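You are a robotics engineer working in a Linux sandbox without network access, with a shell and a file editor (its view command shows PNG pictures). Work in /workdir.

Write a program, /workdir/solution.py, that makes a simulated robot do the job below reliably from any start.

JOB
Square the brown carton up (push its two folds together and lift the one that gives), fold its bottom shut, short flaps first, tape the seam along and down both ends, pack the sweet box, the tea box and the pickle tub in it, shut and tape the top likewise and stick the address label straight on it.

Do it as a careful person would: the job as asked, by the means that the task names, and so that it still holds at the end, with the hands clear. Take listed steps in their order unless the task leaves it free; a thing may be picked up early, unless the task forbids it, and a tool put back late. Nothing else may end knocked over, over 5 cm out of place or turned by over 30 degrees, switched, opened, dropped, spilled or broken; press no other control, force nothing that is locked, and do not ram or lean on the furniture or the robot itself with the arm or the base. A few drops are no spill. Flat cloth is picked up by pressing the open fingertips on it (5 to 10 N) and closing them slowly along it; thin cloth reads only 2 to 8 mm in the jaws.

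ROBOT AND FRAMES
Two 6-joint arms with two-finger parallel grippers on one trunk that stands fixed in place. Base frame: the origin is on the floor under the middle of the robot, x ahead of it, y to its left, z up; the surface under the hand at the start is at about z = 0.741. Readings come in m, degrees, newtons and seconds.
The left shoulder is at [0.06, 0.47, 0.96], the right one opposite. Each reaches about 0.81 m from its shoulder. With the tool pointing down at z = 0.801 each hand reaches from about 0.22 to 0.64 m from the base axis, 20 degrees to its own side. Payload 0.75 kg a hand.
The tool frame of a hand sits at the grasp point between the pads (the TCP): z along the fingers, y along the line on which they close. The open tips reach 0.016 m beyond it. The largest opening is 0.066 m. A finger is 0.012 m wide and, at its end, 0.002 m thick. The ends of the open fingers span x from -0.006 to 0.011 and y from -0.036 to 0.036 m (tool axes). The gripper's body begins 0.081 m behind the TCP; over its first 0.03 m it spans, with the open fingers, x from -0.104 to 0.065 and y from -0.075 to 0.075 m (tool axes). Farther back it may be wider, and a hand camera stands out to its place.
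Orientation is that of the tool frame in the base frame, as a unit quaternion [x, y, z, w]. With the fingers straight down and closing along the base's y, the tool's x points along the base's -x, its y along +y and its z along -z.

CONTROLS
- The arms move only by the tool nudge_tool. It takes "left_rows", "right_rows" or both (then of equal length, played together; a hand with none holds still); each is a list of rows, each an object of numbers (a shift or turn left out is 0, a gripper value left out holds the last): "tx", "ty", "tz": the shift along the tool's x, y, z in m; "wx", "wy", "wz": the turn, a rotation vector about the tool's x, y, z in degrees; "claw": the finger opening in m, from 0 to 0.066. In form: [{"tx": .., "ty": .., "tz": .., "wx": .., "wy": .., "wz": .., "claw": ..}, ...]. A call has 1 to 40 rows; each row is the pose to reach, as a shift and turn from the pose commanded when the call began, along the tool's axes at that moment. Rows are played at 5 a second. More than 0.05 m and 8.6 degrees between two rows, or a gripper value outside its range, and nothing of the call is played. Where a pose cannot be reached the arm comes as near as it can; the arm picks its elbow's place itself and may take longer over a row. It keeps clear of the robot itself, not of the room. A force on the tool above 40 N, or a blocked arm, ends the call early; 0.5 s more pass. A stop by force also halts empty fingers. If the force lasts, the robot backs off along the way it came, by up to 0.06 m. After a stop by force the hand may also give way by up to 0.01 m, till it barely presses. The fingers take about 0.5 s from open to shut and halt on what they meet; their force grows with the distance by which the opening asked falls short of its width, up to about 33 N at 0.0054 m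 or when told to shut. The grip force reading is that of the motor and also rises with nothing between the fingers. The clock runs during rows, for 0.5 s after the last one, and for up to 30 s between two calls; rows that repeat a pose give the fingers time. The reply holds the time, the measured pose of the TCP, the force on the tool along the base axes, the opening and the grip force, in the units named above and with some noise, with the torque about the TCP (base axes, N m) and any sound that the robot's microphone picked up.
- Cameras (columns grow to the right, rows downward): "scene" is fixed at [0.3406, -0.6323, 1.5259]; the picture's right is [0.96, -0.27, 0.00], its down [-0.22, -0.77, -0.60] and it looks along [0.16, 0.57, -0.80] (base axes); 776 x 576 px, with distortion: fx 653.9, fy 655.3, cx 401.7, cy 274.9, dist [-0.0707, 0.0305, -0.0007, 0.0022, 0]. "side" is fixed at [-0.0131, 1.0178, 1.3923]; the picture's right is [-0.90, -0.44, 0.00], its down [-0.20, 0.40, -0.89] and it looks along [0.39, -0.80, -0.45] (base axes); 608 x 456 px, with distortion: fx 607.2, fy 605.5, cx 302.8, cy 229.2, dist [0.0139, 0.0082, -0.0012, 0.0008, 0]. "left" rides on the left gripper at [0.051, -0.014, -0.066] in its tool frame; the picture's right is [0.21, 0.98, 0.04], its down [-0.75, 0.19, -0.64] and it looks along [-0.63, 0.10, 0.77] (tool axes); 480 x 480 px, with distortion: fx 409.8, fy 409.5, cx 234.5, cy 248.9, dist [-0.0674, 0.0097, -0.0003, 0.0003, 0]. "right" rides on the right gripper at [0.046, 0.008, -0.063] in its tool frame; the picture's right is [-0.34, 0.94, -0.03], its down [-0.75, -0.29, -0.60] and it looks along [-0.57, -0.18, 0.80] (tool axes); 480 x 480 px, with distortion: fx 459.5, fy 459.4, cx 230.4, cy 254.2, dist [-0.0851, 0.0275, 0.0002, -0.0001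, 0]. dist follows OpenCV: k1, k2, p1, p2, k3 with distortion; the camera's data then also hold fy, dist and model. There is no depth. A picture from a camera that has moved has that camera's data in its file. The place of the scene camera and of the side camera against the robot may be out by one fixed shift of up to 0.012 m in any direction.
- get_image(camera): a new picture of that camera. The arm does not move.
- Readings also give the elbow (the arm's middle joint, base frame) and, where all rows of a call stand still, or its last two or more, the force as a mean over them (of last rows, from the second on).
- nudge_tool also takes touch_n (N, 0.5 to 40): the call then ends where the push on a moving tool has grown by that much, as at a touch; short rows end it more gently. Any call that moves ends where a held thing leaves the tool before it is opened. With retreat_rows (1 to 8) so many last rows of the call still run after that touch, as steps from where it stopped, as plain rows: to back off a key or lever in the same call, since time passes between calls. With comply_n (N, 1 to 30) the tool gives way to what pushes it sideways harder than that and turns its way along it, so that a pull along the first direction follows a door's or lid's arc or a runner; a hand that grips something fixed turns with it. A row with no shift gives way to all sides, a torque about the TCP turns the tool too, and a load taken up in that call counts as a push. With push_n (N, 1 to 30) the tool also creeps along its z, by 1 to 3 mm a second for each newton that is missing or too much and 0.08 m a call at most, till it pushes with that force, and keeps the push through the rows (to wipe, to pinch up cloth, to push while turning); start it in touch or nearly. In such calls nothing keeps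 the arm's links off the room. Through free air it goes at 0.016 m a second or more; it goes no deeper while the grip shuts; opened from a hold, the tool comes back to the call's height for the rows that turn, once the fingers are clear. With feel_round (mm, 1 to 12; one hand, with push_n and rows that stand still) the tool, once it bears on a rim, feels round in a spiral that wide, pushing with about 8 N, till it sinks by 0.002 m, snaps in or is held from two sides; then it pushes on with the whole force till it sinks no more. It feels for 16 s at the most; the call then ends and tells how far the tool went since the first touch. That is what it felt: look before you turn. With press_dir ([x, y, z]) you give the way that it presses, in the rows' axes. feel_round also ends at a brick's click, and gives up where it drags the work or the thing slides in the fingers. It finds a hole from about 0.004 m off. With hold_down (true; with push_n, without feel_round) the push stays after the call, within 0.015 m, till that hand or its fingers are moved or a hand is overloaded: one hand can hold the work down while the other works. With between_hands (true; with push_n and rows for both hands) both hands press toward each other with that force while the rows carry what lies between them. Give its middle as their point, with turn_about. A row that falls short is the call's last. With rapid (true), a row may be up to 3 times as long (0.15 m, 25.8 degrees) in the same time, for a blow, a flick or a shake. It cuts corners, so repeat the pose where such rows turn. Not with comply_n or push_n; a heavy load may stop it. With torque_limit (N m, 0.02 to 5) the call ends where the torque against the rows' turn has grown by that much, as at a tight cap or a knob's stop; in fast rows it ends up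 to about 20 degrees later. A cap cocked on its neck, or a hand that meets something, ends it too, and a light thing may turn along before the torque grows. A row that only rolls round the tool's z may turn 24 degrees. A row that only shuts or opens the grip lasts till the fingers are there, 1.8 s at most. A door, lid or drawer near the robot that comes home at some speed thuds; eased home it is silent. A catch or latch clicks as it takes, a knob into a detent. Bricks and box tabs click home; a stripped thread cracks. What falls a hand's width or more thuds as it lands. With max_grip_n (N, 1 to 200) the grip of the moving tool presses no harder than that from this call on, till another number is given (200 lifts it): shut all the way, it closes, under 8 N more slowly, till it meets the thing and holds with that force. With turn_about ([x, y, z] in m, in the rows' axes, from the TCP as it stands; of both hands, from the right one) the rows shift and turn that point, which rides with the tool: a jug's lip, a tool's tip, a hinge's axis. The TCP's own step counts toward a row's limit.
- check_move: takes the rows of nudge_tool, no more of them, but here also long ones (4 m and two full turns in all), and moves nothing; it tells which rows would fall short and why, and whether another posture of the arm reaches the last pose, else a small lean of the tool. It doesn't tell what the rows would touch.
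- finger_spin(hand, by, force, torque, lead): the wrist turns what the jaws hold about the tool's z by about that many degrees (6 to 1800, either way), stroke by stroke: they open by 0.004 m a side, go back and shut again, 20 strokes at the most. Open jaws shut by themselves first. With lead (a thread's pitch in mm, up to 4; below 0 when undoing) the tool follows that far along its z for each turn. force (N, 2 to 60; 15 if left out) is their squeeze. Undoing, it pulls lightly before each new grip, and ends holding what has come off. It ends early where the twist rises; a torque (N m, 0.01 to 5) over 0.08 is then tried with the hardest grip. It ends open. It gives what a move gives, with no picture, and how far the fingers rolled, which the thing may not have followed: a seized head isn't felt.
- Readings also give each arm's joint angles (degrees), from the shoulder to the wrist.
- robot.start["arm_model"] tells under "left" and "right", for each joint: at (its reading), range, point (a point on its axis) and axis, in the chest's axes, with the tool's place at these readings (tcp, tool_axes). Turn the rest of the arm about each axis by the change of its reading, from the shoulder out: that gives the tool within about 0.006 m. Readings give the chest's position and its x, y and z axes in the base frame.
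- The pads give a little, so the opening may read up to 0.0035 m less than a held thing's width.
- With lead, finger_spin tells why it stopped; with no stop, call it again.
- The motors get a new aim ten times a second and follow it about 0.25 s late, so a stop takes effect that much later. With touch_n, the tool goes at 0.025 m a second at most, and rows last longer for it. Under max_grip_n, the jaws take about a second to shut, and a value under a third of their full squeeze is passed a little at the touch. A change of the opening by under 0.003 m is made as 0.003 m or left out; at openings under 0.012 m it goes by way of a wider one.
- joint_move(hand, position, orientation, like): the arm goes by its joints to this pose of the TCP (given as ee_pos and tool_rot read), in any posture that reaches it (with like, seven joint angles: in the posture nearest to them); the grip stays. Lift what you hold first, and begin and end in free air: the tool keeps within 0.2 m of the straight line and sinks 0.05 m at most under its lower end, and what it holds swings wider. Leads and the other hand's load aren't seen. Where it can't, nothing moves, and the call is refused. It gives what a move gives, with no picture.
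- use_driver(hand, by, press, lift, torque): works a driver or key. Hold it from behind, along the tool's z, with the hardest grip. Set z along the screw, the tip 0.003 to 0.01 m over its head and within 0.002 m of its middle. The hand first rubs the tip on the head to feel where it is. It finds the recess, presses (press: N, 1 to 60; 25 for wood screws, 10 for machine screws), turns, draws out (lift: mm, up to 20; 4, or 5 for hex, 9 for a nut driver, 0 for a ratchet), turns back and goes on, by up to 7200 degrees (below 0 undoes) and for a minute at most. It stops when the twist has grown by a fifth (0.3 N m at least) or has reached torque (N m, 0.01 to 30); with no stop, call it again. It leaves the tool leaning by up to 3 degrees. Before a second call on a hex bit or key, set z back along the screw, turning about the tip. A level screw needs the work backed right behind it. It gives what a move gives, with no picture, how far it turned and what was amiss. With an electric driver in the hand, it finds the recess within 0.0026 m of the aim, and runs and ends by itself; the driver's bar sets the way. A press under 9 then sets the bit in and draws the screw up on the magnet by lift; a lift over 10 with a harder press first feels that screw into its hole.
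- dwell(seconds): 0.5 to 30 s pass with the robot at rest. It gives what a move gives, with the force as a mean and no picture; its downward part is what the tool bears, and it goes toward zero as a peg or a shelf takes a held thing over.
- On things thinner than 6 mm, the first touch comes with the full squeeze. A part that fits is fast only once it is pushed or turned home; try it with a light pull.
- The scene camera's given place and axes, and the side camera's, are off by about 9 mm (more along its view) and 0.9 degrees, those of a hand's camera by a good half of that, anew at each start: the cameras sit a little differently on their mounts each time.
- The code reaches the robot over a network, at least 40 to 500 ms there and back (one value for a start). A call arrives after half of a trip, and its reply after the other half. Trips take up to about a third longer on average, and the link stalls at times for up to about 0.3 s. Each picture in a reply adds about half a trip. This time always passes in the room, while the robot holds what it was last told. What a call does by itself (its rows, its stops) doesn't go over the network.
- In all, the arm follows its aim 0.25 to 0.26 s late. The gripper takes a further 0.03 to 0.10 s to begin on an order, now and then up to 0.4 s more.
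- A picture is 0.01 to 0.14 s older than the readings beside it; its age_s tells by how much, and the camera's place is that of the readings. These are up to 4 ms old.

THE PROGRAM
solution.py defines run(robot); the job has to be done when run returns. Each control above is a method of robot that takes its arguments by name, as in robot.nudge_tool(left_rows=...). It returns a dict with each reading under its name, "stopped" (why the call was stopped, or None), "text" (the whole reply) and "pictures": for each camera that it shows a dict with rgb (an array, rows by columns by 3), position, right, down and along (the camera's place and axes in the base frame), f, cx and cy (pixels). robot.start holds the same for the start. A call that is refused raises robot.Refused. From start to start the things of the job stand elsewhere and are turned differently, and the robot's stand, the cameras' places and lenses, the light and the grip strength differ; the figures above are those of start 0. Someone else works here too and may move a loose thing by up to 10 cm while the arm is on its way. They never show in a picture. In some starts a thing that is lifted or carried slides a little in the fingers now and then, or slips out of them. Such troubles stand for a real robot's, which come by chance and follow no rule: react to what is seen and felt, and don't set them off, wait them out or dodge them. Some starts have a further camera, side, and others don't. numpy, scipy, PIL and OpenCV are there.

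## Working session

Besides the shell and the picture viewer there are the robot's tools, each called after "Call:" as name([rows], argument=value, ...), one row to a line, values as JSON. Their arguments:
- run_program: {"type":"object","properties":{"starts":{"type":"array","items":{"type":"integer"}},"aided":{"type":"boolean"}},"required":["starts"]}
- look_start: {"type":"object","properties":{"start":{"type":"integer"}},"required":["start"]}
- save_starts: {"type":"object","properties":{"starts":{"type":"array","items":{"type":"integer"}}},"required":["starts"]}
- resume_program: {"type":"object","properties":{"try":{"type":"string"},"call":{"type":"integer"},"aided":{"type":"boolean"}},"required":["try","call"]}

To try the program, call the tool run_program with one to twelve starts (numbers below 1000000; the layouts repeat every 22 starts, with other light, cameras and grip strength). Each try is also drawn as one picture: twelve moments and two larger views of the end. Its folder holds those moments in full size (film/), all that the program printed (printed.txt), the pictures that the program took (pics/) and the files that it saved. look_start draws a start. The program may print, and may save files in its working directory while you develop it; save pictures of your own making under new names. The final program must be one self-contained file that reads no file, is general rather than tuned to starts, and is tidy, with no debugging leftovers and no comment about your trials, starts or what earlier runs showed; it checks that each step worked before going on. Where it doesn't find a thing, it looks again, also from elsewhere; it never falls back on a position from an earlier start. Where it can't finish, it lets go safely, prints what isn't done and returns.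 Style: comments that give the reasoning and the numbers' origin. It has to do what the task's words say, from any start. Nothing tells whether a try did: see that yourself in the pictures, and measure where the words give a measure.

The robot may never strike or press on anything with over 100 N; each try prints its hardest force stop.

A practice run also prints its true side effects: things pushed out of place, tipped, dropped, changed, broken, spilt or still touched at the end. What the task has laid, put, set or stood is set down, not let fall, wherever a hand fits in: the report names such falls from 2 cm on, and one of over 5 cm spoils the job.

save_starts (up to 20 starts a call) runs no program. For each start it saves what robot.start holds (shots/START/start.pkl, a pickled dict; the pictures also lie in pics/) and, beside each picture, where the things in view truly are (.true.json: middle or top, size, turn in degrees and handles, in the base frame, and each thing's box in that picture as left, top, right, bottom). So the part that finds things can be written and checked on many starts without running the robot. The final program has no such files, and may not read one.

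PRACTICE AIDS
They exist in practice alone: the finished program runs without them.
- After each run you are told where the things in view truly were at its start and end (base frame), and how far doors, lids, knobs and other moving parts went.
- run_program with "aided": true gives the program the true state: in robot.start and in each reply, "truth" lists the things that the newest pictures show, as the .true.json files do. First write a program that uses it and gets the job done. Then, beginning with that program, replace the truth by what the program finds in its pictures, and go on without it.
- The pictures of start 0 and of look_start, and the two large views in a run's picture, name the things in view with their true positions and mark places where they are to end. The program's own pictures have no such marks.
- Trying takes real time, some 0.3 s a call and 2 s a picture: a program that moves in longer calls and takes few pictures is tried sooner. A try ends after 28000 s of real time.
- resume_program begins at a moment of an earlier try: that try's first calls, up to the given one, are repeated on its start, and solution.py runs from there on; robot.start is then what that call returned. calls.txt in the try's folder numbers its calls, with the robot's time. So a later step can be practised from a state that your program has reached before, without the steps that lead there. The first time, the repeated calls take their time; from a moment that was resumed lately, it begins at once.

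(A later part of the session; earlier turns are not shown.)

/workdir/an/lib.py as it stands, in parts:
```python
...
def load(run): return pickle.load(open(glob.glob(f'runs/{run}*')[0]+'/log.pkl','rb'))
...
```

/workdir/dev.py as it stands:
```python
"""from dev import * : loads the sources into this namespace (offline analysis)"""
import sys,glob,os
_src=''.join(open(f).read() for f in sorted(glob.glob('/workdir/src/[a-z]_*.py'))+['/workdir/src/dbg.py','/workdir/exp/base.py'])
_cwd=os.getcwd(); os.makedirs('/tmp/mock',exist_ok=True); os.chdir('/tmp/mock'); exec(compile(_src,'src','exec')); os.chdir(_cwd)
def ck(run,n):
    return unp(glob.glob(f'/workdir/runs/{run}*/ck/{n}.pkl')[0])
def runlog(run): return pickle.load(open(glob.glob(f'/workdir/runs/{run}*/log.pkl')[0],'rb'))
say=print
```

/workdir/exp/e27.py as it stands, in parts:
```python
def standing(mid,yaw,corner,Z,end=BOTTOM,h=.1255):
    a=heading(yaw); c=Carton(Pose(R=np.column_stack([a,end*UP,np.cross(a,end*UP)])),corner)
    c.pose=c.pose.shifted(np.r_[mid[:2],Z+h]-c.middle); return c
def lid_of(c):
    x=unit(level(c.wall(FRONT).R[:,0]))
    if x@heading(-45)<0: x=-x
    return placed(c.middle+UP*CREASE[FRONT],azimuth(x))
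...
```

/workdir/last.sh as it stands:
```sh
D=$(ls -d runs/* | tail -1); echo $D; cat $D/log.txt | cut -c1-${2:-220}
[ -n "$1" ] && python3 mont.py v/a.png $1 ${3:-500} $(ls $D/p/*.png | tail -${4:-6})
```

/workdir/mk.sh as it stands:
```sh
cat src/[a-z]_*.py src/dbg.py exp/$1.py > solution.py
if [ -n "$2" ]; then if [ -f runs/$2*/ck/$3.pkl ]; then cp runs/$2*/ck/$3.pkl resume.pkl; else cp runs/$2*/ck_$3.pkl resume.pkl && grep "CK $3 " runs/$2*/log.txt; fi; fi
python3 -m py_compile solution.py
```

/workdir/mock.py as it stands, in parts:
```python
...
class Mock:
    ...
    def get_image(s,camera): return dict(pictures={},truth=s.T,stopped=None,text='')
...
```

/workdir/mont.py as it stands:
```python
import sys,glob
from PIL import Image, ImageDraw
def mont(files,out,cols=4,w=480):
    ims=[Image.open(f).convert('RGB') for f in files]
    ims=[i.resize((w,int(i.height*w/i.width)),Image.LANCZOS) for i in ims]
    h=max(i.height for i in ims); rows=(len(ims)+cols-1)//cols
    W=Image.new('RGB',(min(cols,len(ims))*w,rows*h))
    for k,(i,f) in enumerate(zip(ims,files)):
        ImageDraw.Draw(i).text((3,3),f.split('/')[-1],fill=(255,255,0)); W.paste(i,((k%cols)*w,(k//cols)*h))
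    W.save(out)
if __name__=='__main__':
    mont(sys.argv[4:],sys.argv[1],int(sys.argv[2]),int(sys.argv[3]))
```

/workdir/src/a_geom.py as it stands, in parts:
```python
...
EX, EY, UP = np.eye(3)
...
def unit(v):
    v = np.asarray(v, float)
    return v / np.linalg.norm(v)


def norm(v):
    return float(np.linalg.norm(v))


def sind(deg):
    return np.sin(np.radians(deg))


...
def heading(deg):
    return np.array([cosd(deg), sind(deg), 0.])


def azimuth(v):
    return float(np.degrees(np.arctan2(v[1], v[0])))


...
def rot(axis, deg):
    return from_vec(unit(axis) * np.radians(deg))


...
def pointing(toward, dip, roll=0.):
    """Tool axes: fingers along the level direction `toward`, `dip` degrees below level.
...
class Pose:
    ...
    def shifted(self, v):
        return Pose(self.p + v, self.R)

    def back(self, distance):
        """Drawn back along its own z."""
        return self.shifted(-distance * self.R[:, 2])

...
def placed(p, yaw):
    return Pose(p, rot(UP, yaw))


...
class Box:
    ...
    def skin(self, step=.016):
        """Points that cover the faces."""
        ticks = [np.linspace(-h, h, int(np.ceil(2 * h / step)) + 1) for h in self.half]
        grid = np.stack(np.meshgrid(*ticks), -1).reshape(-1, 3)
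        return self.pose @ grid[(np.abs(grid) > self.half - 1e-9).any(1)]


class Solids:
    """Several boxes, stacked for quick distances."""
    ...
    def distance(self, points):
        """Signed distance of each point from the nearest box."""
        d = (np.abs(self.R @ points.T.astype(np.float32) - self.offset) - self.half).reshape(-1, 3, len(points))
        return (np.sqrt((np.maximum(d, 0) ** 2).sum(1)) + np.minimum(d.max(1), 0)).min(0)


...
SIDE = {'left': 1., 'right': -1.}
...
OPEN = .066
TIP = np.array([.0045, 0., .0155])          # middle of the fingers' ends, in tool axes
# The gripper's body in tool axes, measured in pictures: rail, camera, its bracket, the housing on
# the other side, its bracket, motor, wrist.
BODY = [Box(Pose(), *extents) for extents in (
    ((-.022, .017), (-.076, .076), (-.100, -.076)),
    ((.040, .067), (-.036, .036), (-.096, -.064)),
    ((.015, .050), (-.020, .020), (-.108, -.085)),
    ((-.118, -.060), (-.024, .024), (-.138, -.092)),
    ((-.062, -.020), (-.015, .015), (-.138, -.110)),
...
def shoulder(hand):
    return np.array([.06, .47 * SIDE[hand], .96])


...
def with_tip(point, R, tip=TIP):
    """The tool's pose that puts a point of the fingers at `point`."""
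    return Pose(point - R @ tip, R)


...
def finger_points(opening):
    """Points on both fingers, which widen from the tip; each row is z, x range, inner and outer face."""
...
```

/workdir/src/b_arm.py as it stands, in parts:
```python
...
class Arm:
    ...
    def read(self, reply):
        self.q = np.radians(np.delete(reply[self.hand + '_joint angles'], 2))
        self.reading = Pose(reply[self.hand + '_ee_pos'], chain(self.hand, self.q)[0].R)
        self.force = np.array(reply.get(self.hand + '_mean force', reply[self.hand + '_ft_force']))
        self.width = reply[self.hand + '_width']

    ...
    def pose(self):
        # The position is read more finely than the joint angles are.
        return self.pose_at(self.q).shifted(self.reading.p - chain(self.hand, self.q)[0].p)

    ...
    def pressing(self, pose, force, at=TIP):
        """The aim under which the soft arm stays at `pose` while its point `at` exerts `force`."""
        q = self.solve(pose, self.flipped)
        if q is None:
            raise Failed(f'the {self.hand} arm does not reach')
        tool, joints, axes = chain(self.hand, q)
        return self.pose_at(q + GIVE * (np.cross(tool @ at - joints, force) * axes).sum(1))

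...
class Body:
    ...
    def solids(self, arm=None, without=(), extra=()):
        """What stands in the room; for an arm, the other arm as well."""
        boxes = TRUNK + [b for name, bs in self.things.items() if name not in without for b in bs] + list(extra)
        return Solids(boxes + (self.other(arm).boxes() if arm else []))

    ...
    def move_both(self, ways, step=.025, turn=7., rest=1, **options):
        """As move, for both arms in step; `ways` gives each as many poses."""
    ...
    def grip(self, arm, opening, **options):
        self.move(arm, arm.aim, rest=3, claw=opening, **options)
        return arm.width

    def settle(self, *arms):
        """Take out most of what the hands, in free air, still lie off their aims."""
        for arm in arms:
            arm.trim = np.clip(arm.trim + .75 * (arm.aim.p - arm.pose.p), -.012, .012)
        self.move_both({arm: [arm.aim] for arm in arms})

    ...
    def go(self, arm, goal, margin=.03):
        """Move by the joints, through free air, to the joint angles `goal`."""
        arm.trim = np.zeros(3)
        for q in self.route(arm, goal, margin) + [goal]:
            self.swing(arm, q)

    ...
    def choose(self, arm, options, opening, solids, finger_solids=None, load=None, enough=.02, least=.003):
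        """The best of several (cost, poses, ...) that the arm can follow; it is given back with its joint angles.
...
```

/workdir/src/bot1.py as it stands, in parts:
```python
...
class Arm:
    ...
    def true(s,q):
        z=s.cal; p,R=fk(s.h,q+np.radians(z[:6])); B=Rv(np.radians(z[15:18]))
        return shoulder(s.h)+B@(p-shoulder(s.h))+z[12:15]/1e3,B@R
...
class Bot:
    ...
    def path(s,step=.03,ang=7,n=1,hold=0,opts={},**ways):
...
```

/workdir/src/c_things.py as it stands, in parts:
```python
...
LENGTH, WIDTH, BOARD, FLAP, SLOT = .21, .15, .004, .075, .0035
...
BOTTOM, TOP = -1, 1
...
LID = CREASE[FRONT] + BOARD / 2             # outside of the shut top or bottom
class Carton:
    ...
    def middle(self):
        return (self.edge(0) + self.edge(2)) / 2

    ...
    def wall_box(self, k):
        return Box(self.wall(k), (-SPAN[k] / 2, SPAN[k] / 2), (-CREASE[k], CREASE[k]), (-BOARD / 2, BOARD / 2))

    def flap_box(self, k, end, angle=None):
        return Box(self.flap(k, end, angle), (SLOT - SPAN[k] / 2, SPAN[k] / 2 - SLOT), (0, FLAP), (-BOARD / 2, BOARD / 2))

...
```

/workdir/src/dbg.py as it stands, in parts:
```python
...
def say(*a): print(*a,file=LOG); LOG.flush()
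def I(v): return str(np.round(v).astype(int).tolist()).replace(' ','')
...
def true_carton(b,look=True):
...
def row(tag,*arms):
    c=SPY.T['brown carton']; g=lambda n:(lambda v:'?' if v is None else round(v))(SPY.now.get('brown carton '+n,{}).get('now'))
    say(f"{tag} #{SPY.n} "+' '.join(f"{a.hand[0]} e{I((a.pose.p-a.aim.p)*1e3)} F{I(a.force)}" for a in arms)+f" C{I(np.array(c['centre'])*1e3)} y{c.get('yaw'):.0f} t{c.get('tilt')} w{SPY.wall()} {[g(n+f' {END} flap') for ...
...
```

Call:
resume_program(try="039_start0", call=193, aided=true)

```text
start 0: the program ran to its end; ended at 419 s after 18 calls; force stops 2, the hardest at 41 N; side effects: the hand isn't clear of parcel; picture: runs/041_start0/film.png
truly, at the start (base frame, m): brown carton middle [0.477, -0.1, 0.743], turned -93.0 degrees; sweet box middle [0.367, 0.255, 0.76], turned -28.0 degrees; brown carton inside top [0.432, -0.098, 0.82], turned -93.0 degrees; tea box middle [0.37, 0.083, 0.762], turned 177.0 degrees; pickle tub middle [0.48, 0.294, 0.761], turned -135.0 degrees; address label middle [0.605, 0.148, 0.816], turned -93.0 degrees; brown carton left bottom flap middle [0.394, -0.066, 0.75], turned to 0.0 degrees (shut 90.0, open 0.0); brown carton front bottom flap middle [0.388, -0.096, 0.743], turned to 0.0 degrees (shut 90.0, open 0.0); brown carton back bottom flap middle [0.38, -0.245, 0.752], turned to 0.0 degrees (shut 90.0, open 0.0); brown carton left wall middle [0.478, -0.07, 0.75], turned to 2.0 degrees (shut 90.0, open 0.0); brown carton right bottom flap middle [0.383, -0.276, 0.746], turned to -0.0 degrees (shut 90.0, open 0.0); brown carton back wall middle [0.469, -0.25, 0.752], turned to 178.0 degrees (shut 90.0, open 0.0); brown carton right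 wall middle [0.467, -0.28, 0.746], turned to 2.0 degrees (shut 90.0, open 0.0); brown carton left top flap middle [0.563, -0.075, 0.75], turned to 0.0 degrees (shut 90.0, open 0.0); brown carton front top flap middle [0.566, -0.105, 0.743], turned to 0.0 degrees (shut 90.0, open 0.0); brown carton back top flap middle [0.558, -0.255, 0.752], turned to 0.0 degrees (shut 90.0, open 0.0)
truly, at the end (base frame, m): brown carton middle [0.361, -0.12, 0.868], turned -14.0 degrees; sweet box middle [0.367, 0.255, 0.76], turned -28.0 degrees; brown carton inside top [0.379, -0.045, 0.912], turned -14.0 degrees; tea box middle [0.37, 0.086, 0.762], turned 179.0 degrees; pickle tub middle [0.48, 0.294, 0.761], turned -135.0 degrees; address label middle [0.605, 0.148, 0.816], turned -93.0 degrees; brown carton front bottom flap middle [0.37, -0.083, 0.918], turned to 90.2 degrees (shut 90.0, open 0.0); brown carton back bottom flap middle [0.386, -0.007, 0.918], turned to 90.3 degrees (shut 90.0, open 0.0); brown carton back wall middle [0.395, 0.03, 0.868], turned to 89.0 degrees (shut 90.0, open 0.0); brown carton right bottom flap middle [0.444, -0.062, 0.915], turned to 89.9 degrees (shut 90.0, open 0.0); brown carton right wall middle [0.482, -0.071, 0.868], turned to 91.0 degrees (shut 90.0, open 0.0); brown carton left bottom flap middle [0.311, -0.027, 0.915], turned to 89.9 degrees (shut 90.0, open 0.0); brown carton front top flap middle [0.361, -0.119, 0.779], turned to 1.3 degrees (shut 90.0, open 0.0); brown carton back top flap middle [0.395, 0.03, 0.779], turned to -0.7 degrees (shut 90.0, open 0.0); brown carton left wall middle [0.274, -0.019, 0.868], turned to 91.0 degrees (shut 90.0, open 0.0); brown carton right top flap middle [0.481, -0.071, 0.783],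 turned to 0.3 degrees (shut 90.0, open 0.0)
truly, parts that move: brown carton left bottom flap turns from 90 (shut) to 0 (open) degrees: 0 at the start, 0 to 90 on the way, 89.9 at the end; brown carton front bottom flap turns from 90 (shut) to 0 (open) degrees: 0 at the start, 0 to 90.2 on the way, 90.2 at the end; brown carton back bottom flap turns from 90 (shut) to 0 (open) degrees: 0 at the start, 0 to 90.3 on the way, 90.3 at the end; brown carton left wall turns from 90 (shut) to 0 (open) degrees: 2 at the start, 2 to 91 on the way, 91 at the end; brown carton right bottom flap turns from 90 (shut) to 0 (open) degrees: -0 at the start, -0 to 90 on the way, 89.9 at the end; brown carton back wall turns from 90 (shut) to 0 (open) degrees: 178 at the start, 89 to 178 on the way, 89 at the end; brown carton right wall turns from 90 (shut) to 0 (open) degrees: 2 at the start, 2 to 91 on the way, 91 at the end; brown carton left top flap turns from 90 (shut) to 0 (open) degrees: 0 at the start, -1.3 to 0 on the way, -1.2 at the end
```

```bash
cd /workdir && sh last.sh 2 130 500 2
```

```text
runs/041_start0
1 [33,62,35,-131,-82,-90] [32,53,70,-116,-63,70]
1 [31,6,137,-66,-22,-137] [32,27,126,-54,-36,22]
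set #201 l e[1,1,-1] F[5,-4,0] r e[0,-1,0] F[-3,-3,2] C[386,-158,868] y-30 t90 w91.0 [90,90,90,90]
1 #202 l e[23,22,-7] F[-4,12,0] r e[-2,-8,-8] F[-9,-10,1] C[385,-159,868] y-29 t90 w91.0 [90,90,90,90]
2 #203 l e[24,21,-7] F[7,3,-3] r e[-2,-8,-7] F[-3,-6,-4] C[385,-160,868] y-30 t90 w91.0 [90,90,90,90]
3 #204 l e[13,15,-7] F[6,3,-4] r e[6,-7,-1] F[-4,-9,3] C[427,-106,883] y-5 t89 w91.0 [90,90,90,90]
9 #205 l e[0,2,-4] F[2,0,-2] r e[7,-3,8] F[4,0,2] C[380,-122,868] y-11 t90 w91.0 [90,90,90,90]
15 #207 l e[-2,0,-2] F[-2,2,-1] r e[0,0,4] F[-3,-1,1] C[361,-118,868] y-14 t90 w91.0 [90,90,90,90]
TEXT 208 ['stopped in row 11 (right hand): the force on the tool passed its limit at 41 N (the readings are from after the stop); 
17 #208 l e[0,0,0] F[5,-3,3] r e[0,0,0] F[1,1,0] C[361,-119,868] y-14 t90 w91.0 [90,90,90,90]
TEXT 209 ['stopped in row 8 (right hand): the force on the tool passed its limit at 40 N (the readings are from after the stop); t
18 #209 l e[0,0,0] F[0,0,2] r e[0,0,0] F[0,0,2] C[361,-120,868] y-14 t90 w91.0 [90,90,90,90]
off #211 l e[-2,-1,-2] F[8,-6,-2] r e[-1,0,-3] F[4,4,-3] C[361,-120,868] y-14 t90 w91.0 [90,90,90,90]
real 42
```

View /workdir/v/a.png

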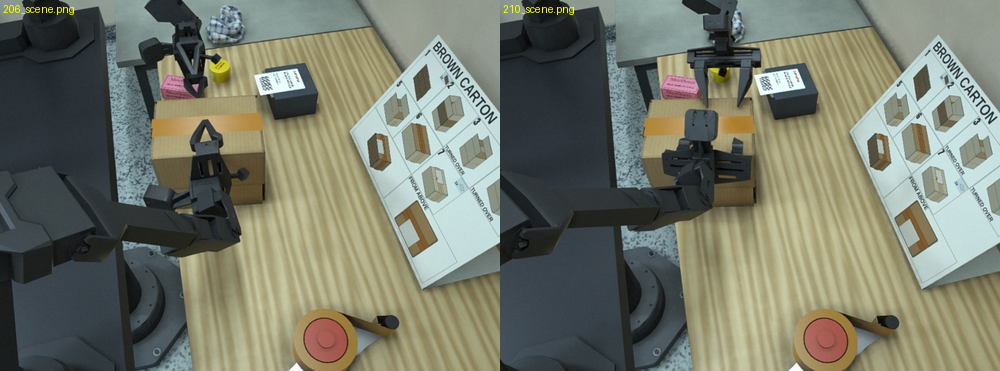

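```bash
cd /workdir
cat exp/base.py > exp/e27.py; cat >> exp/e27.py <<'E'

def main(b):
    L,R=b.arms; c=b.c; lid=lid_of(c); Z=.741; W={L:0.,R:OPEN}; off=.028
    A=placed(c.middle-UP*off,azimuth(lid.R[:,0])); H=placed((.41,-.06,Z+.21),-20); B=placed((.42,-.06,Z+LID+off),-20)
    stages=[(A,0,22),(A.shifted(UP*.03),0,22),(H,0,0)]+[(H,t,0) for t in range(15,181,15)]+[(B.shifted(UP*.06),180,22),(B.shifted(UP*.012),180,22),(B.shifted(-UP*.002),180,22)]
    def hand(arm,F,t,dip,s):
        n=-SIDE[arm.hand]*F.R[:,1]
        if arm is L: t,dip=180,22
        Rr=rot(np.cross(UP,n),dip)@rot(F.R[:,1],s*t)@pointing(n,0,0)
        return with_tip(F.p-n*(WIDTH/2+BOARD+.0055*sind(dip)),Rr),n
    for s in(1,-1):
        try:
            plan={}
            for a in b.arms:
                w=[hand(a,*st,s)[0] for st in stages]; plan[a]=b.choose(a,[(0,[w[0].back(.03)]+w)],W[a],b.solids(without=['carton']))
            break
        except Failed: pass
    for a in b.arms: say(s,I(np.degrees(plan[a][0][0])),I(np.degrees(plan[a][0][-1]))); b.grip(a,W[a]); b.go(a,plan[a][0][0])
    b.move_both({a:[plan[a][1][1].shifted(-.006*hand(a,*stages[0],s)[1])] for a in b.arms}); b.settle(L,R); row('set',L,R)
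    P={a:[a.pressing(p,n*8) for p,n in(hand(a,*st,s) for st in stages)] for a in b.arms}
    def st(): 
        k=true_carton(b,False); return f"top{I(k.pose.R[:,1]*100)} tips {I((L.pose@TIP-k.middle)@k.pose.R*1e3)}{I((R.pose@TIP-k.middle)@k.pose.R*1e3)}"
    for i,j in((0,1),(1,2),(2,3),(3,9),(9,15),(15,17),(17,18)):
        b.move_both({a:P[a][i:j] for a in b.arms},step=.012 if i else .004); row(f'{j} '+st(),L,R)
        if j==15 and b.c.pose.R[2,1]<.8 and 'mock' not in os.getcwd(): return
    b.move_both({a:[a.pose,a.pose.back(.04)] for a in b.arms},step=.008); row('off',L,R); b.robot.get_image(camera='scene')
E
sh mk.sh e27 039 193;  python3 mock.py r | cut -c1-150 | head -4
```

```text
WHY left opt0 f1 reach 0/23 p=[483,17,861] q=[30,68,38,-112,-84,78]
WHY left opt0 f0 reach 0/23 p=[483,17,861] q=[30,68,38,68,84,-102]
WHY left opt0 f1 reach 0/23 p=[483,17,861] q=[30,68,38,-112,-84,78]
WHY left opt0 f0 reach 0/23 p=[483,17,861] q=[30,68,38,68,84,-102]
```

Call:
resume_program(try="039_start0", call=193, aided=true)

```text
start 0: the program ran to its end; ended at 381 s after 0 calls; force stops 0; side effects: none; picture: runs/042_start0/film.png
truly, at the start (base frame, m): brown carton middle [0.477, -0.1, 0.743], turned -93.0 degrees; sweet box middle [0.367, 0.255, 0.76], turned -28.0 degrees; brown carton inside top [0.432, -0.098, 0.82], turned -93.0 degrees; tea box middle [0.37, 0.083, 0.762], turned 177.0 degrees; pickle tub middle [0.48, 0.294, 0.761], turned -135.0 degrees; address label middle [0.605, 0.148, 0.816], turned -93.0 degrees; brown carton left bottom flap middle [0.394, -0.066, 0.75], turned to 0.0 degrees (shut 90.0, open 0.0); brown carton front bottom flap middle [0.388, -0.096, 0.743], turned to 0.0 degrees (shut 90.0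, open 0.0); brown carton back bottom flap middle [0.38, -0.245, 0.752], turned to 0.0 degrees (shut 90.0, open 0.0); brown carton left wall middle [0.478, -0.07, 0.75], turned to 2.0 degrees (shut 90.0, open 0.0); brown carton right bottom flap middle [0.383, -0.276, 0.746], turned to -0.0 degrees (shut 90.0, open 0.0); brown carton back wall middle [0.469, -0.25, 0.752], turned to 178.0 degrees (shut 90.0, open 0.0); brown carton right wall middle [0.467, -0.28, 0.746], turned to 2.0 degrees (shut 90.0, open 0.0); brown carton left top flap middle [0.563, -0.075, 0.75], turned to 0.0 degrees (shut 90.0, open 0.0); brown carton front top flap middle [0.566, -0.105, 0.743], turned to 0.0 degrees (shut 90.0, open 0.0); brown carton back top flap middle [0.558, -0.255, 0.752], turned to 0.0 degrees (shut 90.0, open 0.0)
truly, at the end (base frame, m): brown carton middle [0.386, -0.158, 0.868], turned -30.0 degrees; sweet box middle [0.367, 0.255, 0.76], turned -28.0 degrees; brown carton inside top [0.424, -0.091, 0.912], turned -30.0 degrees; tea box middle [0.37, 0.086, 0.762], turned 179.0 degrees; pickle tub middle [0.48, 0.294, 0.761], turned -135.0 degrees; address label middle [0.605, 0.148, 0.816], turned -93.0 degrees; brown carton front bottom flap middle [0.405, -0.124, 0.918], turned to 90.2 degrees (shut 90.0, open 0.0); red tape gun middle [0.473, -0.494, 0.77], turned 28.0 degrees; brown carton right bottom flap middle [0.482, -0.125, 0.915], turned to 90.0 degrees (shut 90.0, open 0.0)
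truly, parts that move: brown carton left bottom flap turns from 90 (shut) to 0 (open) degrees: 0 at the start, 0 to 0 on the way, 0 at the end; brown carton front bottom flap turns from 90 (shut) to 0 (open) degrees: 0 at the start, 0 to 90.2 on the way, 90.2 at the end; brown carton back bottom flap turns from 90 (shut) to 0 (open) degrees: 0 at the start, 0 to 0 on the way, 0 at the end; brown carton left wall turns from 90 (shut) to 0 (open) degrees: 2 at the start, 2 to 2 on the way, 2 at the end; brown carton right bottom flap turns from 90 (shut) to 0 (open) degrees: -0 at the start, -0 to 90 on the way, 90 at the end; brown carton back wall turns from 90 (shut) to 0 (open) degrees: 178 at the start, 178 to 178 on the way, 178 at the end; brown carton right wall turns from 90 (shut) to 0 (open) degrees: 2 at the start, 2 to 2 on the way, 2 at the end; brown carton left top flap turns from 90 (shut) to 0 (open) degrees: 0 at the start, 0 to 0 on the way, 0 at the end
```

```bash
cd /workdir && sh last.sh 1 150 500 1
```

```text
runs/042_start0
WHY left opt0 f1 reach 0/23 p=[483,17,861] q=[30,68,38,-112,-84,78]
WHY left opt0 f0 reach 0/23 p=[483,17,861] q=[30,68,38,68,84,-102]
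WHY left opt0 f1 reach 0/23 p=[483,17,861] q=[30,68,38,-112,-84,78]
WHY left opt0 f0 reach 0/23 p=[483,17,861] q=[30,68,38,68,84,-102]
Traceback (most recent call last):
  File "solution.py", line 660, in run
    try: main(job)
         ~~~~^^^^^
  File "solution.py", line 774, in main
    for a in b.arms: say(s,I(np.degrees(plan[a][0][0])),I(np.degrees(plan[a][0][-1]))); b.grip(a,W[a]); b.go(a,plan[a][0][0])
                                        ~~~~^^^
KeyError: <<run_path>.Arm object at 0x7fd07b3ffcb0>

real 0ls: cannot access 'runs/042_start0/p/*.png': No such file or directory
Traceback (most recent call last):
  File "/workdir/mont.py", line 12, in <module>
    mont(sys.argv[4:],sys.argv[1],int(sys.argv[2]),int(sys.argv[3]))
    ~~~~^^^^^^^^^^^^^^^^^^^^^^^^^^^^^^^^^^^^^^^^^^^^^^^^^^^^^^^^^^^^
  File "/workdir/mont.py", line 6, in mont
    h=max(i.height for i in ims); rows=(len(ims)+cols-1)//cols
ValueError: max() iterable argument is empty
```

```bash
cd /workdir && sed -i 's/if arm is L: t,dip=180,22/if arm is L: t,dip=180,18/; s/Rr=rot(np.cross(UP,n),dip)@/Rr=rot(UP,18*(arm is L))@rot(np.cross(UP,n),dip)@/' exp/e27.py; sh mk.sh e27 039 193;  python3 mock.py r | cut -c1-150 | head -4
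```

```text
WHY right opt0 f0 reach 26/34 p=[377,-148,955] q=[27,18,136,137,72,-182]
WHY right opt0 f1 reach 0/34 p=[362,-197,853] q=[26,21,145,-35,-56,-175]
-1 [30,52,73,85,64,-119] [33,49,89,100,56,-134]
-1 [26,21,145,145,57,5] [28,30,130,134,55,-169]
```

Call:
resume_program(try="039_start0", call=193, aided=true)

```text
start 0: the program ran to its end; ended at 419 s after 17 calls; force stops 0; side effects: none; picture: runs/043_start0/film.png
truly, at the start (base frame, m): brown carton middle [0.477, -0.1, 0.743], turned -93.0 degrees; sweet box middle [0.367, 0.255, 0.76], turned -28.0 degrees; brown carton inside top [0.432, -0.098, 0.82], turned -93.0 degrees; tea box middle [0.37, 0.083, 0.762], turned 177.0 degrees; pickle tub middle [0.48, 0.294, 0.761], turned -135.0 degrees; address label middle [0.605, 0.148, 0.816], turned -93.0 degrees; brown carton left bottom flap middle [0.394, -0.066, 0.75], turned to 0.0 degrees (shut 90.0, open 0.0); brown carton front bottom flap middle [0.388, -0.096, 0.743], turned to 0.0 degrees (shut 90.0, open 0.0); brown carton back bottom flap middle [0.38, -0.245, 0.752], turned to 0.0 degrees (shut 90.0, open 0.0); brown carton left wall middle [0.478, -0.07, 0.75], turned to 2.0 degrees (shut 90.0, open 0.0); brown carton right bottom flap middle [0.383, -0.276, 0.746], turned to -0.0 degrees (shut 90.0, open 0.0); brown carton back wall middle [0.469, -0.25, 0.752], turned to 178.0 degrees (shut 90.0, open 0.0); brown carton right wall middle [0.467, -0.28, 0.746], turned to 2.0 degrees (shut 90.0, open 0.0); brown carton left top flap middle [0.563, -0.075, 0.75], turned to 0.0 degrees (shut 90.0, open 0.0); brown carton front top flap middle [0.566, -0.105, 0.743], turned to 0.0 degrees (shut 90.0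, open 0.0); brown carton back top flap middle [0.558, -0.255, 0.752], turned to 0.0 degrees (shut 90.0, open 0.0)
truly, at the end (base frame, m): brown carton middle [0.385, -0.129, 0.794], turned 160.0 degrees; sweet box middle [0.367, 0.255, 0.76], turned -28.0 degrees; tea box middle [0.37, 0.086, 0.762], turned 179.0 degrees; pickle tub middle [0.48, 0.294, 0.761], turned -135.0 degrees; address label middle [0.605, 0.148, 0.816], turned -93.0 degrees; brown carton front top flap middle [0.385, -0.128, 0.883], turned to 1.4 degrees (shut 90.0, open 0.0); brown carton back wall middle [0.441, 0.015, 0.794], turned to 89.0 degrees (shut 90.0, open 0.0); brown carton back top flap middle [0.44, 0.014, 0.883], turned to 1.3 degrees (shut 90.0, open 0.0); brown carton back bottom flap middle [0.428, -0.021, 0.743], turned to 90.2 degrees (shut 90.0, open 0.0); brown carton front bottom flap middle [0.398, -0.093, 0.743], turned to 90.3 degrees (shut 90.0, open 0.0); brown carton right top flap middle [0.313, -0.02, 0.879], turned to 0.2 degrees (shut 90.0, open 0.0); brown carton left top flap middle [0.514, -0.094, 0.879], turned to -1.1 degrees (shut 90.0, open 0.0); brown carton right wall middle [0.313, -0.02, 0.794], turned to 91.0 degrees (shut 90.0, open 0.0); brown carton right bottom flap middle [0.348, -0.034, 0.747], turned to 90.0 degrees (shut 90.0, open 0.0); brown carton left wall middle [0.513, -0.094, 0.794], turned to 91.0 degrees (shut 90.0, open 0.0); brown carton left bottom flap middle [0.478, -0.08, 0.747], turned to 90.0 degrees (shut 90.0, open 0.0)
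truly, parts that move: brown carton left bottom flap turns from 90 (shut) to 0 (open) degrees: 0 at the start, 0 to 90 on the way, 90 at the end; brown carton front bottom flap turns from 90 (shut) to 0 (open) degrees: 0 at the start, 0 to 90.3 on the way, 90.3 at the end; brown carton back bottom flap turns from 90 (shut) to 0 (open) degrees: 0 at the start, 0 to 90.3 on the way, 90.2 at the end; brown carton left wall turns from 90 (shut) to 0 (open) degrees: 2 at the start, 2 to 91 on the way, 91 at the end; brown carton right bottom flap turns from 90 (shut) to 0 (open) degrees: -0 at the start, -0 to 90 on the way, 90 at the end; brown carton back wall turns from 90 (shut) to 0 (open) degrees: 178 at the start, 89 to 178 on the way, 89 at the end; brown carton right wall turns from 90 (shut) to 0 (open) degrees: 2 at the start, 2 to 91 on the way, 91 at the end; brown carton left top flap turns from 90 (shut) to 0 (open) degrees: 0 at the start, -1.3 to 0 on the way, -1.1 at the end
```

```bash
cd /workdir && sh last.sh "" 150
```

```text
runs/043_start0
WHY right opt0 f0 reach 26/34 p=[377,-148,955] q=[27,18,136,137,72,-182]
WHY right opt0 f1 reach 0/34 p=[362,-197,853] q=[26,21,145,-35,-56,-175]
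-1 [30,52,73,85,64,-119] [33,49,89,100,56,-134]
-1 [26,21,145,145,57,5] [28,30,130,134,55,-169]
set #201 l e[0,0,0] F[-6,4,3] r e[0,-1,-1] F[-1,-2,1] C[386,-158,868] y-30 t90 w91.0 [90,90,90,90]
1 top[0,0,-100] tips [0,28,82][0,29,-80] #202 l e[26,20,-2] F[-3,10,2] r e[-1,-8,-6] F[-7,-8,3] C[385,-159,868] y-30 t90 w91.0 [90,90,90,90]
2 top[0,0,-100] tips [1,1,82][-2,-1,-80] #203 l e[27,20,-4] F[10,1,-3] r e[-2,-6,-5] F[0,-3,-5] C[386,-159,868] y-29 t90 w91.0 [90,90,90,90]
3 top[1,-1,-100] tips [-2,-20,82][-10,-19,-78] #204 l e[24,19,-4] F[9,2,-4] r e[2,-5,-3] F[-6,-7,2] C[391,-135,931] y-19 t91 w91.0 [90,90,90,90]
9 top[94,-34,1] tips [-7,-14,82][-11,-18,-78] #205 l e[24,19,-4] F[8,4,-3] r e[3,-5,-5] F[-4,-6,-5] C[398,-137,960] y88 t91 w91.0 [90,90,90,90]
15 top[0,2,100] tips [-15,-16,82][-12,-19,-78] #206 l e[23,18,-4] F[8,2,-3] r e[5,-7,-3] F[3,-4,-6] C[371,-128,968] y160 t91 w91.0 [90,90,90,90]
TEXT 207 ['heard: thud']
17 top[0,0,100] tips [-9,44,81][-7,44,-80] #207 l e[24,20,2] F[-2,10,6] r e[3,-6,0] F[-7,-11,7] C[385,-128,794] y160 t90 w91.0 [90,90,90,90]
18 top[0,0,100] tips [-9,26,82][-7,27,-81] #208 l e[24,19,-2] F[-2,8,3] r e[2,-7,-3] F[-4,-8,2] C[385,-128,794] y160 t90 w91.0 [90,90,90,90]
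off #209 l e[1,-1,-4] F[5,-3,-5] r e[-1,0,-2] F[2,2,-4] C[385,-129,794] y160 t90 w91.0 [90,90,90,90]
real 47
```

```bash
cd /workdir
cat exp/base.py > exp/e28.py; cat >> exp/e28.py <<'E'

def main(b):
    L,R=b.arms; c=true_carton(b,False) if 'mock' not in os.getcwd() else b.c; lid=lid_of(c); Z=.741
    A=placed(c.middle+UP*.0,azimuth(lid.R[:,0]))
    def hand(arm,F,dip):
        n=-SIDE[arm.hand]*F.R[:,1]; t=0
        if arm is L: t=180
        Rr=rot(UP,18*(arm is L))@rot(np.cross(UP,n),dip)@rot(F.R[:,1],t)@pointing(n,0,0)
        return with_tip(F.p-n*(WIDTH/2+BOARD+.0055*abs(sind(dip))),Rr),n
    def st(): 
        k=true_carton(b,False); return f"z{k.middle[2]*1e3:.0f} tips {I((L.pose@TIP-k.middle)@k.pose.R*1e4)}{I((R.pose@TIP-k.middle)@k.pose.R*1e4)} lag {(L.pose.p-L.aim.p)[2]*1e3:.0f} {(R.pose.p-R.aim.p)[2]*1e3:.0f}"
    for dl,dr,f in((18,22,18),(18,14,8),(8,22,8),(0,8,8)):
        for h in(0,.025):
            b.move_both({a:[a.pressing(p,n*f)] for a in b.arms for p,n in[hand(a,A.shifted(UP*h),dl if a is L else dr)]},step=.005); say(dl,dr,f,st())
        b.move_both({a:[a.pressing(p,n*f)] for a in b.arms for p,n in[hand(a,A,dl if a is L else dr)]},step=.01)
E
sh mk.sh e28 043 202;  python3 mock.py r | cut -c1-150 | tail -4
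```

```text
0 8 8 z868 tips [-47,211,838][1,106,-832] lag -21 -14
0 8 8 z868 tips [-43,-134,833][-12,-181,-833] lag -11 -10
real 0
```

Call:
resume_program(try="043_start0", call=202, aided=true)

```text
start 0: the program ran to its end; ended at 421 s after 12 calls; force stops 0; side effects: parcel is still touched; parcel back is still touched; picture: runs/044_start0/film.png
truly, at the start (base frame, m): brown carton middle [0.477, -0.1, 0.743], turned -93.0 degrees; sweet box middle [0.367, 0.255, 0.76], turned -28.0 degrees; brown carton inside top [0.432, -0.098, 0.82], turned -93.0 degrees; tea box middle [0.37, 0.083, 0.762], turned 177.0 degrees; pickle tub middle [0.48, 0.294, 0.761], turned -135.0 degrees; address label middle [0.605, 0.148, 0.816], turned -93.0 degrees; brown carton left bottom flap middle [0.394, -0.066, 0.75], turned to 0.0 degrees (shut 90.0, open 0.0); brown carton front bottom flap middle [0.388, -0.096, 0.743], turned to 0.0 degrees (shut 90.0, open 0.0); brown carton back bottom flap middle [0.38, -0.245, 0.752], turned to 0.0 degrees (shut 90.0, open 0.0); brown carton left wall middle [0.478, -0.07, 0.75], turned to 2.0 degrees (shut 90.0, open 0.0); brown carton right bottom flap middle [0.383, -0.276, 0.746], turned to -0.0 degrees (shut 90.0, open 0.0); brown carton back wall middle [0.469, -0.25, 0.752], turned to 178.0 degrees (shut 90.0, open 0.0); brown carton right wall middle [0.467, -0.28, 0.746], turned to 2.0 degrees (shut 90.0, open 0.0); brown carton left top flap middle [0.563, -0.075, 0.75], turned to 0.0 degrees (shut 90.0, open 0.0); brown carton front top flap middle [0.566, -0.105, 0.743], turned to 0.0 degrees (shut 90.0, open 0.0); brown carton back top flap middle [0.558, -0.255, 0.752], turned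 to 0.0 degrees (shut 90.0, open 0.0)
truly, at the end (base frame, m): brown carton middle [0.385, -0.157, 0.868], turned -29.0 degrees; sweet box middle [0.367, 0.255, 0.76], turned -28.0 degrees; brown carton inside top [0.422, -0.091, 0.912], turned -29.0 degrees; tea box middle [0.37, 0.086, 0.762], turned 179.0 degrees; pickle tub middle [0.48, 0.294, 0.761], turned -135.0 degrees; address label middle [0.605, 0.148, 0.816], turned -93.0 degrees; brown carton back wall middle [0.457, -0.022, 0.868], turned to 89.0 degrees (shut 90.0, open 0.0); brown carton back bottom flap middle [0.439, -0.055, 0.918], turned to 90.2 degrees (shut 90.0, open 0.0); brown carton front bottom flap middle [0.403, -0.124, 0.918], turned to 90.2 degrees (shut 90.0, open 0.0); brown carton front top flap middle [0.385, -0.157, 0.779], turned to 0.2 degrees (shut 90.0, open 0.0); brown carton back top flap middle [0.457, -0.022, 0.779], turned to 0.2 degrees (shut 90.0, open 0.0); brown carton left bottom flap middle [0.361, -0.056, 0.915], turned to 89.9 degrees (shut 90.0, open 0.0); brown carton right bottom flap middle [0.48, -0.124, 0.915], turned to 89.9 degrees (shut 90.0, open 0.0); brown carton left wall middle [0.328, -0.037, 0.868], turned to 91.0 degrees (shut 90.0, open 0.0); brown carton right wall middle [0.514, -0.142, 0.868], turned to 91.0 degrees (shut 90.0, open 0.0); brown carton left top flap middle [0.327, -0.037, 0.783], turned to -1.3 degrees (shut 90.0, open 0.0)
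truly, parts that move: brown carton left bottom flap turns from 90 (shut) to 0 (open) degrees: 0 at the start, 0 to 90 on the way, 89.9 at the end; brown carton front bottom flap turns from 90 (shut) to 0 (open) degrees: 0 at the start, 0 to 90.2 on the way, 90.2 at the end; brown carton back bottom flap turns from 90 (shut) to 0 (open) degrees: 0 at the start, 0 to 90.3 on the way, 90.2 at the end; brown carton left wall turns from 90 (shut) to 0 (open) degrees: 2 at the start, 2 to 91 on the way, 91 at the end; brown carton right bottom flap turns from 90 (shut) to 0 (open) degrees: -0 at the start, -0 to 90 on the way, 89.9 at the end; brown carton back wall turns from 90 (shut) to 0 (open) degrees: 178 at the start, 89 to 178 on the way, 89 at the end; brown carton right wall turns from 90 (shut) to 0 (open) degrees: 2 at the start, 2 to 91 on the way, 91 at the end; brown carton left top flap turns from 90 (shut) to 0 (open) degrees: 0 at the start, -1.3 to 0 on the way, -1.3 at the end
```

```bash
cd /workdir && sh last.sh "" 150
```

```text
runs/044_start0
18 22 18 z868 tips [29,-2,818][-7,-5,-795] lag -3 -10
18 22 18 z868 tips [19,-208,818][-23,-239,-795] lag -7 -11
18 14 8 z868 tips [2,12,820][-24,-3,-790] lag -2 -4
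18 14 8 z887 tips [31,-101,826][-23,-2,-785] lag -2 -4
8 22 8 z868 tips [43,-18,805][43,27,-795] lag 1 -7
8 22 8 z882 tips [47,-15,804][75,-157,-798] lag -4 -6
0 8 8 z868 tips [46,-16,802][-12,-2,-784] lag 2 -3
0 8 8 z889 tips [50,-19,800][-7,0,-785] lag -3 -6
real 40
```

```bash
cd /workdir
python3 - <<'E'
s=open('src/a_geom.py').read()
s=s.replace("""    ((.040, .067), (-.036, .036), (-.096, -.064)),""","""    ((.040, .066), (-.028, .028), (-.096, -.064)),""")
s=s.replace("""    ((-.118, -.060), (-.024, .024), (-.138, -.092)),""","""    ((-.104, -.060), (-.024, .024), (-.111, -.092)),
    ((-.118, -.060), (-.024, .024), (-.138, -.111)),""").replace("the other side, its bracket","the other side (two steps), its bracket")
open('src/a_geom.py','w').write(s)
E
cat > /tmp/t.py <<'E'
import sys; sys.path.insert(0,'/workdir')
from dev import *
from scipy.optimize import differential_evolution
c=standing([0,0],0,90,0,TOP,LID)
for k in range(4): c.flaps[k,BOTTOM]=90
S=Solids([c.wall_box(k) for k in range(4)]+[c.flap_box(k,TOP) for k in range(4)])
PTS=np.concatenate([b.skin(.005) for b in BODY]+[finger_points(OPEN)])
def score(v,size,base,alpha,x=None):
    X,Y,dip,off,lean=v
    if x is not None: X=x
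    O=placed((X,Y,base),alpha); T=O@with_tip(np.array([off,0,size[2]-.02]),pointing(EX,dip,180))
    obj=O@np.array([(a*size[0]/2,b*size[1]/2,h) for a in(-1,1) for b in(-1,1) for h in(.01,)])
    if size[0]==size[1]: obj=O@np.array([heading(a)*size[0]/2+UP*.01 for a in range(0,360,20)])
    P=np.concatenate([T@PTS,obj]); d=unit(UP-lean*O.R[:,0])
    return -min(S.distance(P+d*s).min() for s in(0,.015,.03,.045,.06,.08,.1,.12,.15))
for name,size,base in(('sweet',(.107,.058,.034),.008),('tea',(.086,.053,.038),.008),('tea on',(.086,.053,.038),.042),('tub',(.059,.059,.04),.008)):
  for alpha in(90,65,45,25):
    for x in(0,.03):
      r=differential_evolution(score,[(-.06,.06),(-.05,.05),(50,90),(-.008,.008),(0,.7)],args=(size,base,alpha,x),maxiter=25,popsize=10,seed=0,polish=False)
      print(name,alpha,x,f'gap {-r.fun*1e3:.1f}',I(r.x[1:]*[1e3,1,1e3,100]),end=' | ')
    print()
E
python3 /tmp/t.py
```

```text
sweet 90 0 gap -0.9 [40,60,3,1] | sweet 90 0.03 gap -1.0 [35,60,7,2] | 
sweet 65 0 gap -1.2 [27,63,7,0] | sweet 65 0.03 gap -1.2 [27,63,7,0] | 
sweet 45 0 gap -1.3 [25,64,3,1] | sweet 45 0.03 gap -1.2 [7,89,1,36] | 
sweet 25 0 gap -1.6 [10,89,4,1] | sweet 25 0.03 gap -1.8 [19,63,-4,31] | 
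tea 90 0 gap -0.0 [29,89,0,4] | tea 90 0.03 gap -1.0 [23,85,6,1] | 
tea 65 0 gap -1.2 [29,64,2,0] | tea 65 0.03 gap -1.2 [29,64,2,0] | 
tea 45 0 gap -0.9 [1,88,1,2] | tea 45 0.03 gap -1.1 [20,64,6,4] | 
tea 25 0 gap -1.7 [11,71,-1,0] | tea 25 0.03 gap -1.7 [11,63,2,14] | 
tea on 90 0 gap 10.2 [21,72,8,0] | tea on 90 0.03 gap -1.0 [36,89,0,20] | 
tea on 65 0 gap 9.1 [38,69,-3,0] | tea on 65 0.03 gap 9.1 [38,68,-2,0] | 
tea on 45 0 gap 6.0 [13,78,-4,1] | tea on 45 0.03 gap 6.0 [15,78,-6,2] | 
tea on 25 0 gap -1.1 [1,90,-4,32] | tea on 25 0.03 gap -1.6 [0,85,4,45] | 
tub 90 0 gap 0.2 [26,90,-3,1] | tub 90 0.03 gap -1.0 [32,88,-6,10] | 
tub 65 0 gap -1.9 [18,81,4,32] | tub 65 0.03 gap -1.9 [18,81,4,32] | 
tub 45 0 gap -1.0 [7,89,6,0] | tub 45 0.03 gap -0.5 [31,61,1,3] | 
tub 25 0 gap -1.7 [9,85,-6,0] | tub 25 0.03 gap -1.8 [29,62,-8,31] | 
```

Call:
save_starts(starts=[20,21,22,23,24,25,26,27,28,29,30,31,32,33,34,35,36,37,38,39])

```text
shots/20: start.pkl, pics/000_scene.true.json, pics/000_right.true.json, pics/000_left.true.json, pics/000_side.true.json
shots/21: start.pkl, pics/000_scene.true.json, pics/000_right.true.json, pics/000_left.true.json, pics/000_side.true.json
shots/22: start.pkl, pics/000_scene.true.json, pics/000_right.true.json, pics/000_left.true.json, pics/000_side.true.json
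shots/23: start.pkl, pics/000_scene.true.json, pics/000_right.true.json, pics/000_left.true.json, pics/000_side.true.json
shots/24: start.pkl, pics/000_scene.true.json, pics/000_right.true.json, pics/000_left.true.json, pics/000_side.true.json
shots/25: start.pkl, pics/000_scene.true.json, pics/000_right.true.json, pics/000_left.true.json, pics/000_side.true.json
shots/26: start.pkl, pics/000_scene.true.json, pics/000_right.true.json, pics/000_left.true.json, pics/000_side.true.json
shots/27: start.pkl, pics/000_scene.true.json, pics/000_right.true.json, pics/000_left.true.json, pics/000_side.true.json
shots/28: start.pkl, pics/000_scene.true.json, pics/000_right.true.json, pics/000_left.true.json, pics/000_side.true.json
shots/29: start.pkl, pics/000_scene.true.json, pics/000_right.true.json, pics/000_left.true.json, pics/000_side.true.json
shots/30: start.pkl, pics/000_scene.true.json, pics/000_right.true.json, pics/000_left.true.json, pics/000_side.true.json
shots/31: start.pkl, pics/000_scene.true.json, pics/000_right.true.json, pics/000_left.true.json, pics/000_side.true.json
shots/32: start.pkl, pics/000_scene.true.json, pics/000_right.true.json, pics/000_left.true.json, pics/000_side.true.json
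shots/33: start.pkl, pics/000_scene.true.json, pics/000_right.true.json, pics/000_left.true.json, pics/000_side.true.json
shots/34: start.pkl, pics/000_scene.true.json, pics/000_right.true.json, pics/000_left.true.json, pics/000_side.true.json
shots/35: start.pkl, pics/000_scene.true.json, pics/000_right.true.json, pics/000_left.true.json, pics/000_side.true.json
shots/36: start.pkl, pics/000_scene.true.json, pics/000_right.true.json, pics/000_left.true.json, pics/000_side.true.json
shots/37: start.pkl, pics/000_scene.true.json, pics/000_right.true.json, pics/000_left.true.json, pics/000_side.true.json
shots/38: start.pkl, pics/000_scene.true.json, pics/000_right.true.json, pics/000_left.true.json, pics/000_side.true.json
shots/39: start.pkl, pics/000_scene.true.json, pics/000_right.true.json, pics/000_left.true.json, pics/000_side.true.json
```

```bash
cd /workdir && cat >> dev.py <<'E'
import json
def truth(n):
    T={}
    for f in glob.glob(f'/workdir/shots/{n}/pics/*.true.json'):
        for t in json.load(open(f))['things']: T[t['name']]=t
    return T
def shot(n): return pickle.load(open(f'/workdir/shots/{n}/start.pkl','rb'))
E
cat > /tmp/t.py <<'E'
import sys; sys.path.insert(0,'/workdir')
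from dev import *
for n in list(range(22))+[22,23,24,30]:
    T=truth(n); s=f'{n:2d}'
    for k in('brown carton','sweet box','tea box','pickle tub','address label','red tape gun'):
        t=T.get(k)
        if not t: s+=' -'; continue
        d=np.array(t['centre'])-shoulder('right' if 'gun' in k else 'left')
        s+=f" {k[0]}({t['centre'][0]*100:.0f},{t['centre'][1]*100:.0f},{t['yaw']:.0f})"+(f"r{norm(d[:2])*100:.0f}" if k[0]!='b' else '')
    print(s)
E
python3 /tmp/t.py
```

```text
 0 b(48,-10,-93) s(37,26,-28)r37 t(37,8,177)r50 p(48,29,-135)r46 a(60,15,-93)r63 -
 1 b(40,-10,-72) s(30,26,-81)r32 t(32,8,108)r47 p(42,24,-98)r43 a(51,14,-92)r56 -
 2 b(40,-19,-75) s(33,-1,146)r55 t(42,5,-93)r55 p(38,20,176)r42 a(53,3,-98)r65 -
 3 b(40,-10,-92) s(53,27,119)r51 t(41,28,162)r40 p(33,8,-4)r48 a(65,11,-111)r69 -
 4 b(54,-14,-122) s(38,12,-48)r47 t(61,4,155)r70 p(49,8,138)r58 a(53,23,-112)r53 -
 5 b(46,-7,-63) s(36,15,68)r44 t(46,30,101)r43 p(37,29,48)r36 a(64,13,-61)r67 -
 6 b(53,-15,-73) s(40,0,3)r58 t(41,26,-173)r41 p(30,14,-161)r41 a(58,14,-110)r62 -
 7 b(36,-24,-69) s(50,-9,16)r72 t(35,10,-169)r47 p(32,2,-96)r52 a(51,9,-59)r58 -
 8 b(35,-25,-106) s(34,12,96)r45 t(41,1,146)r58 p(29,-4,-104)r56 a(54,-7,-96)r72 r(30,-71,-58)r34
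 9 b(51,-11,-87) s(40,14,94)r47 t(48,13,64)r54 p(46,28,-17)r44 a(64,20,-82)r64 -
10 b(44,-12,-70) s(35,20,82)r40 t(51,20,-98)r52 p(50,11,-91)r57 a(65,17,-78)r67 -
11 b(30,-25,-80) s(33,3,-95)r51 t(39,-8,-127)r64 p(40,14,158)r48 a(59,-6,-94)r75 r(31,-60,-43)r29
12 b(52,-14,-100) s(50,22,170)r51 t(68,26,-166)r65 p(44,9,-101)r54 a(62,14,-81)r65 -
13 b(50,-11,-94) s(43,24,173)r44 t(56,24,132)r55 p(41,9,-8)r52 a(64,14,-94)r67 -
14 b(47,-7,-71) s(41,27,-59)r40 t(34,14,60)r43 p(30,-6,-98)r58 a(57,17,-74)r59 -
15 b(35,-15,-84) s(38,4,-143)r53 t(33,16,-35)r41 p(53,24,150)r53 a(49,12,-105)r55 -
16 b(50,-14,-103) s(34,17,-94)r41 t(34,3,-63)r52 p(41,4,170)r56 a(51,15,-80)r55 -
17 b(45,-7,-89) s(44,30,-154)r42 t(46,16,-175)r51 p(32,18,-138)r39 a(58,19,-82)r60 -
18 b(46,-6,-84) s(46,12,128)r54 t(39,31,-70)r37 p(32,17,-152)r40 a(59,16,-79)r61 r(44,-41,59)r39
19 b(46,-6,-60) s(43,20,83)r46 t(33,30,93)r32 p(31,13,-151)r42 a(57,17,-80)r59 -
20 b(36,-28,-121) s(32,-3,55)r56 t(40,-7,-12)r64 p(43,13,-97)r51 a(55,-2,-84)r70 r(37,-64,4)r35
21 b(41,-10,-104) s(36,14,71)r45 t(44,7,-66)r55 p(51,20,113)r52 a(59,12,-104)r63 -
22 b(48,-10,-93) s(37,26,-28)r37 t(37,8,177)r50 p(48,29,-135)r46 a(60,15,-93)r63 -
23 b(40,-10,-72) s(30,26,-81)r32 t(32,8,108)r47 p(42,24,-98)r43 a(51,14,-92)r56 -
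24 b(40,-19,-75) s(33,-1,146)r55 t(42,5,-93)r55 p(38,20,176)r42 a(53,3,-98)r65 -
30 b(35,-25,-106) s(34,12,96)r45 t(41,1,146)r58 p(29,-4,-104)r56 a(54,-7,-96)r72 -
```

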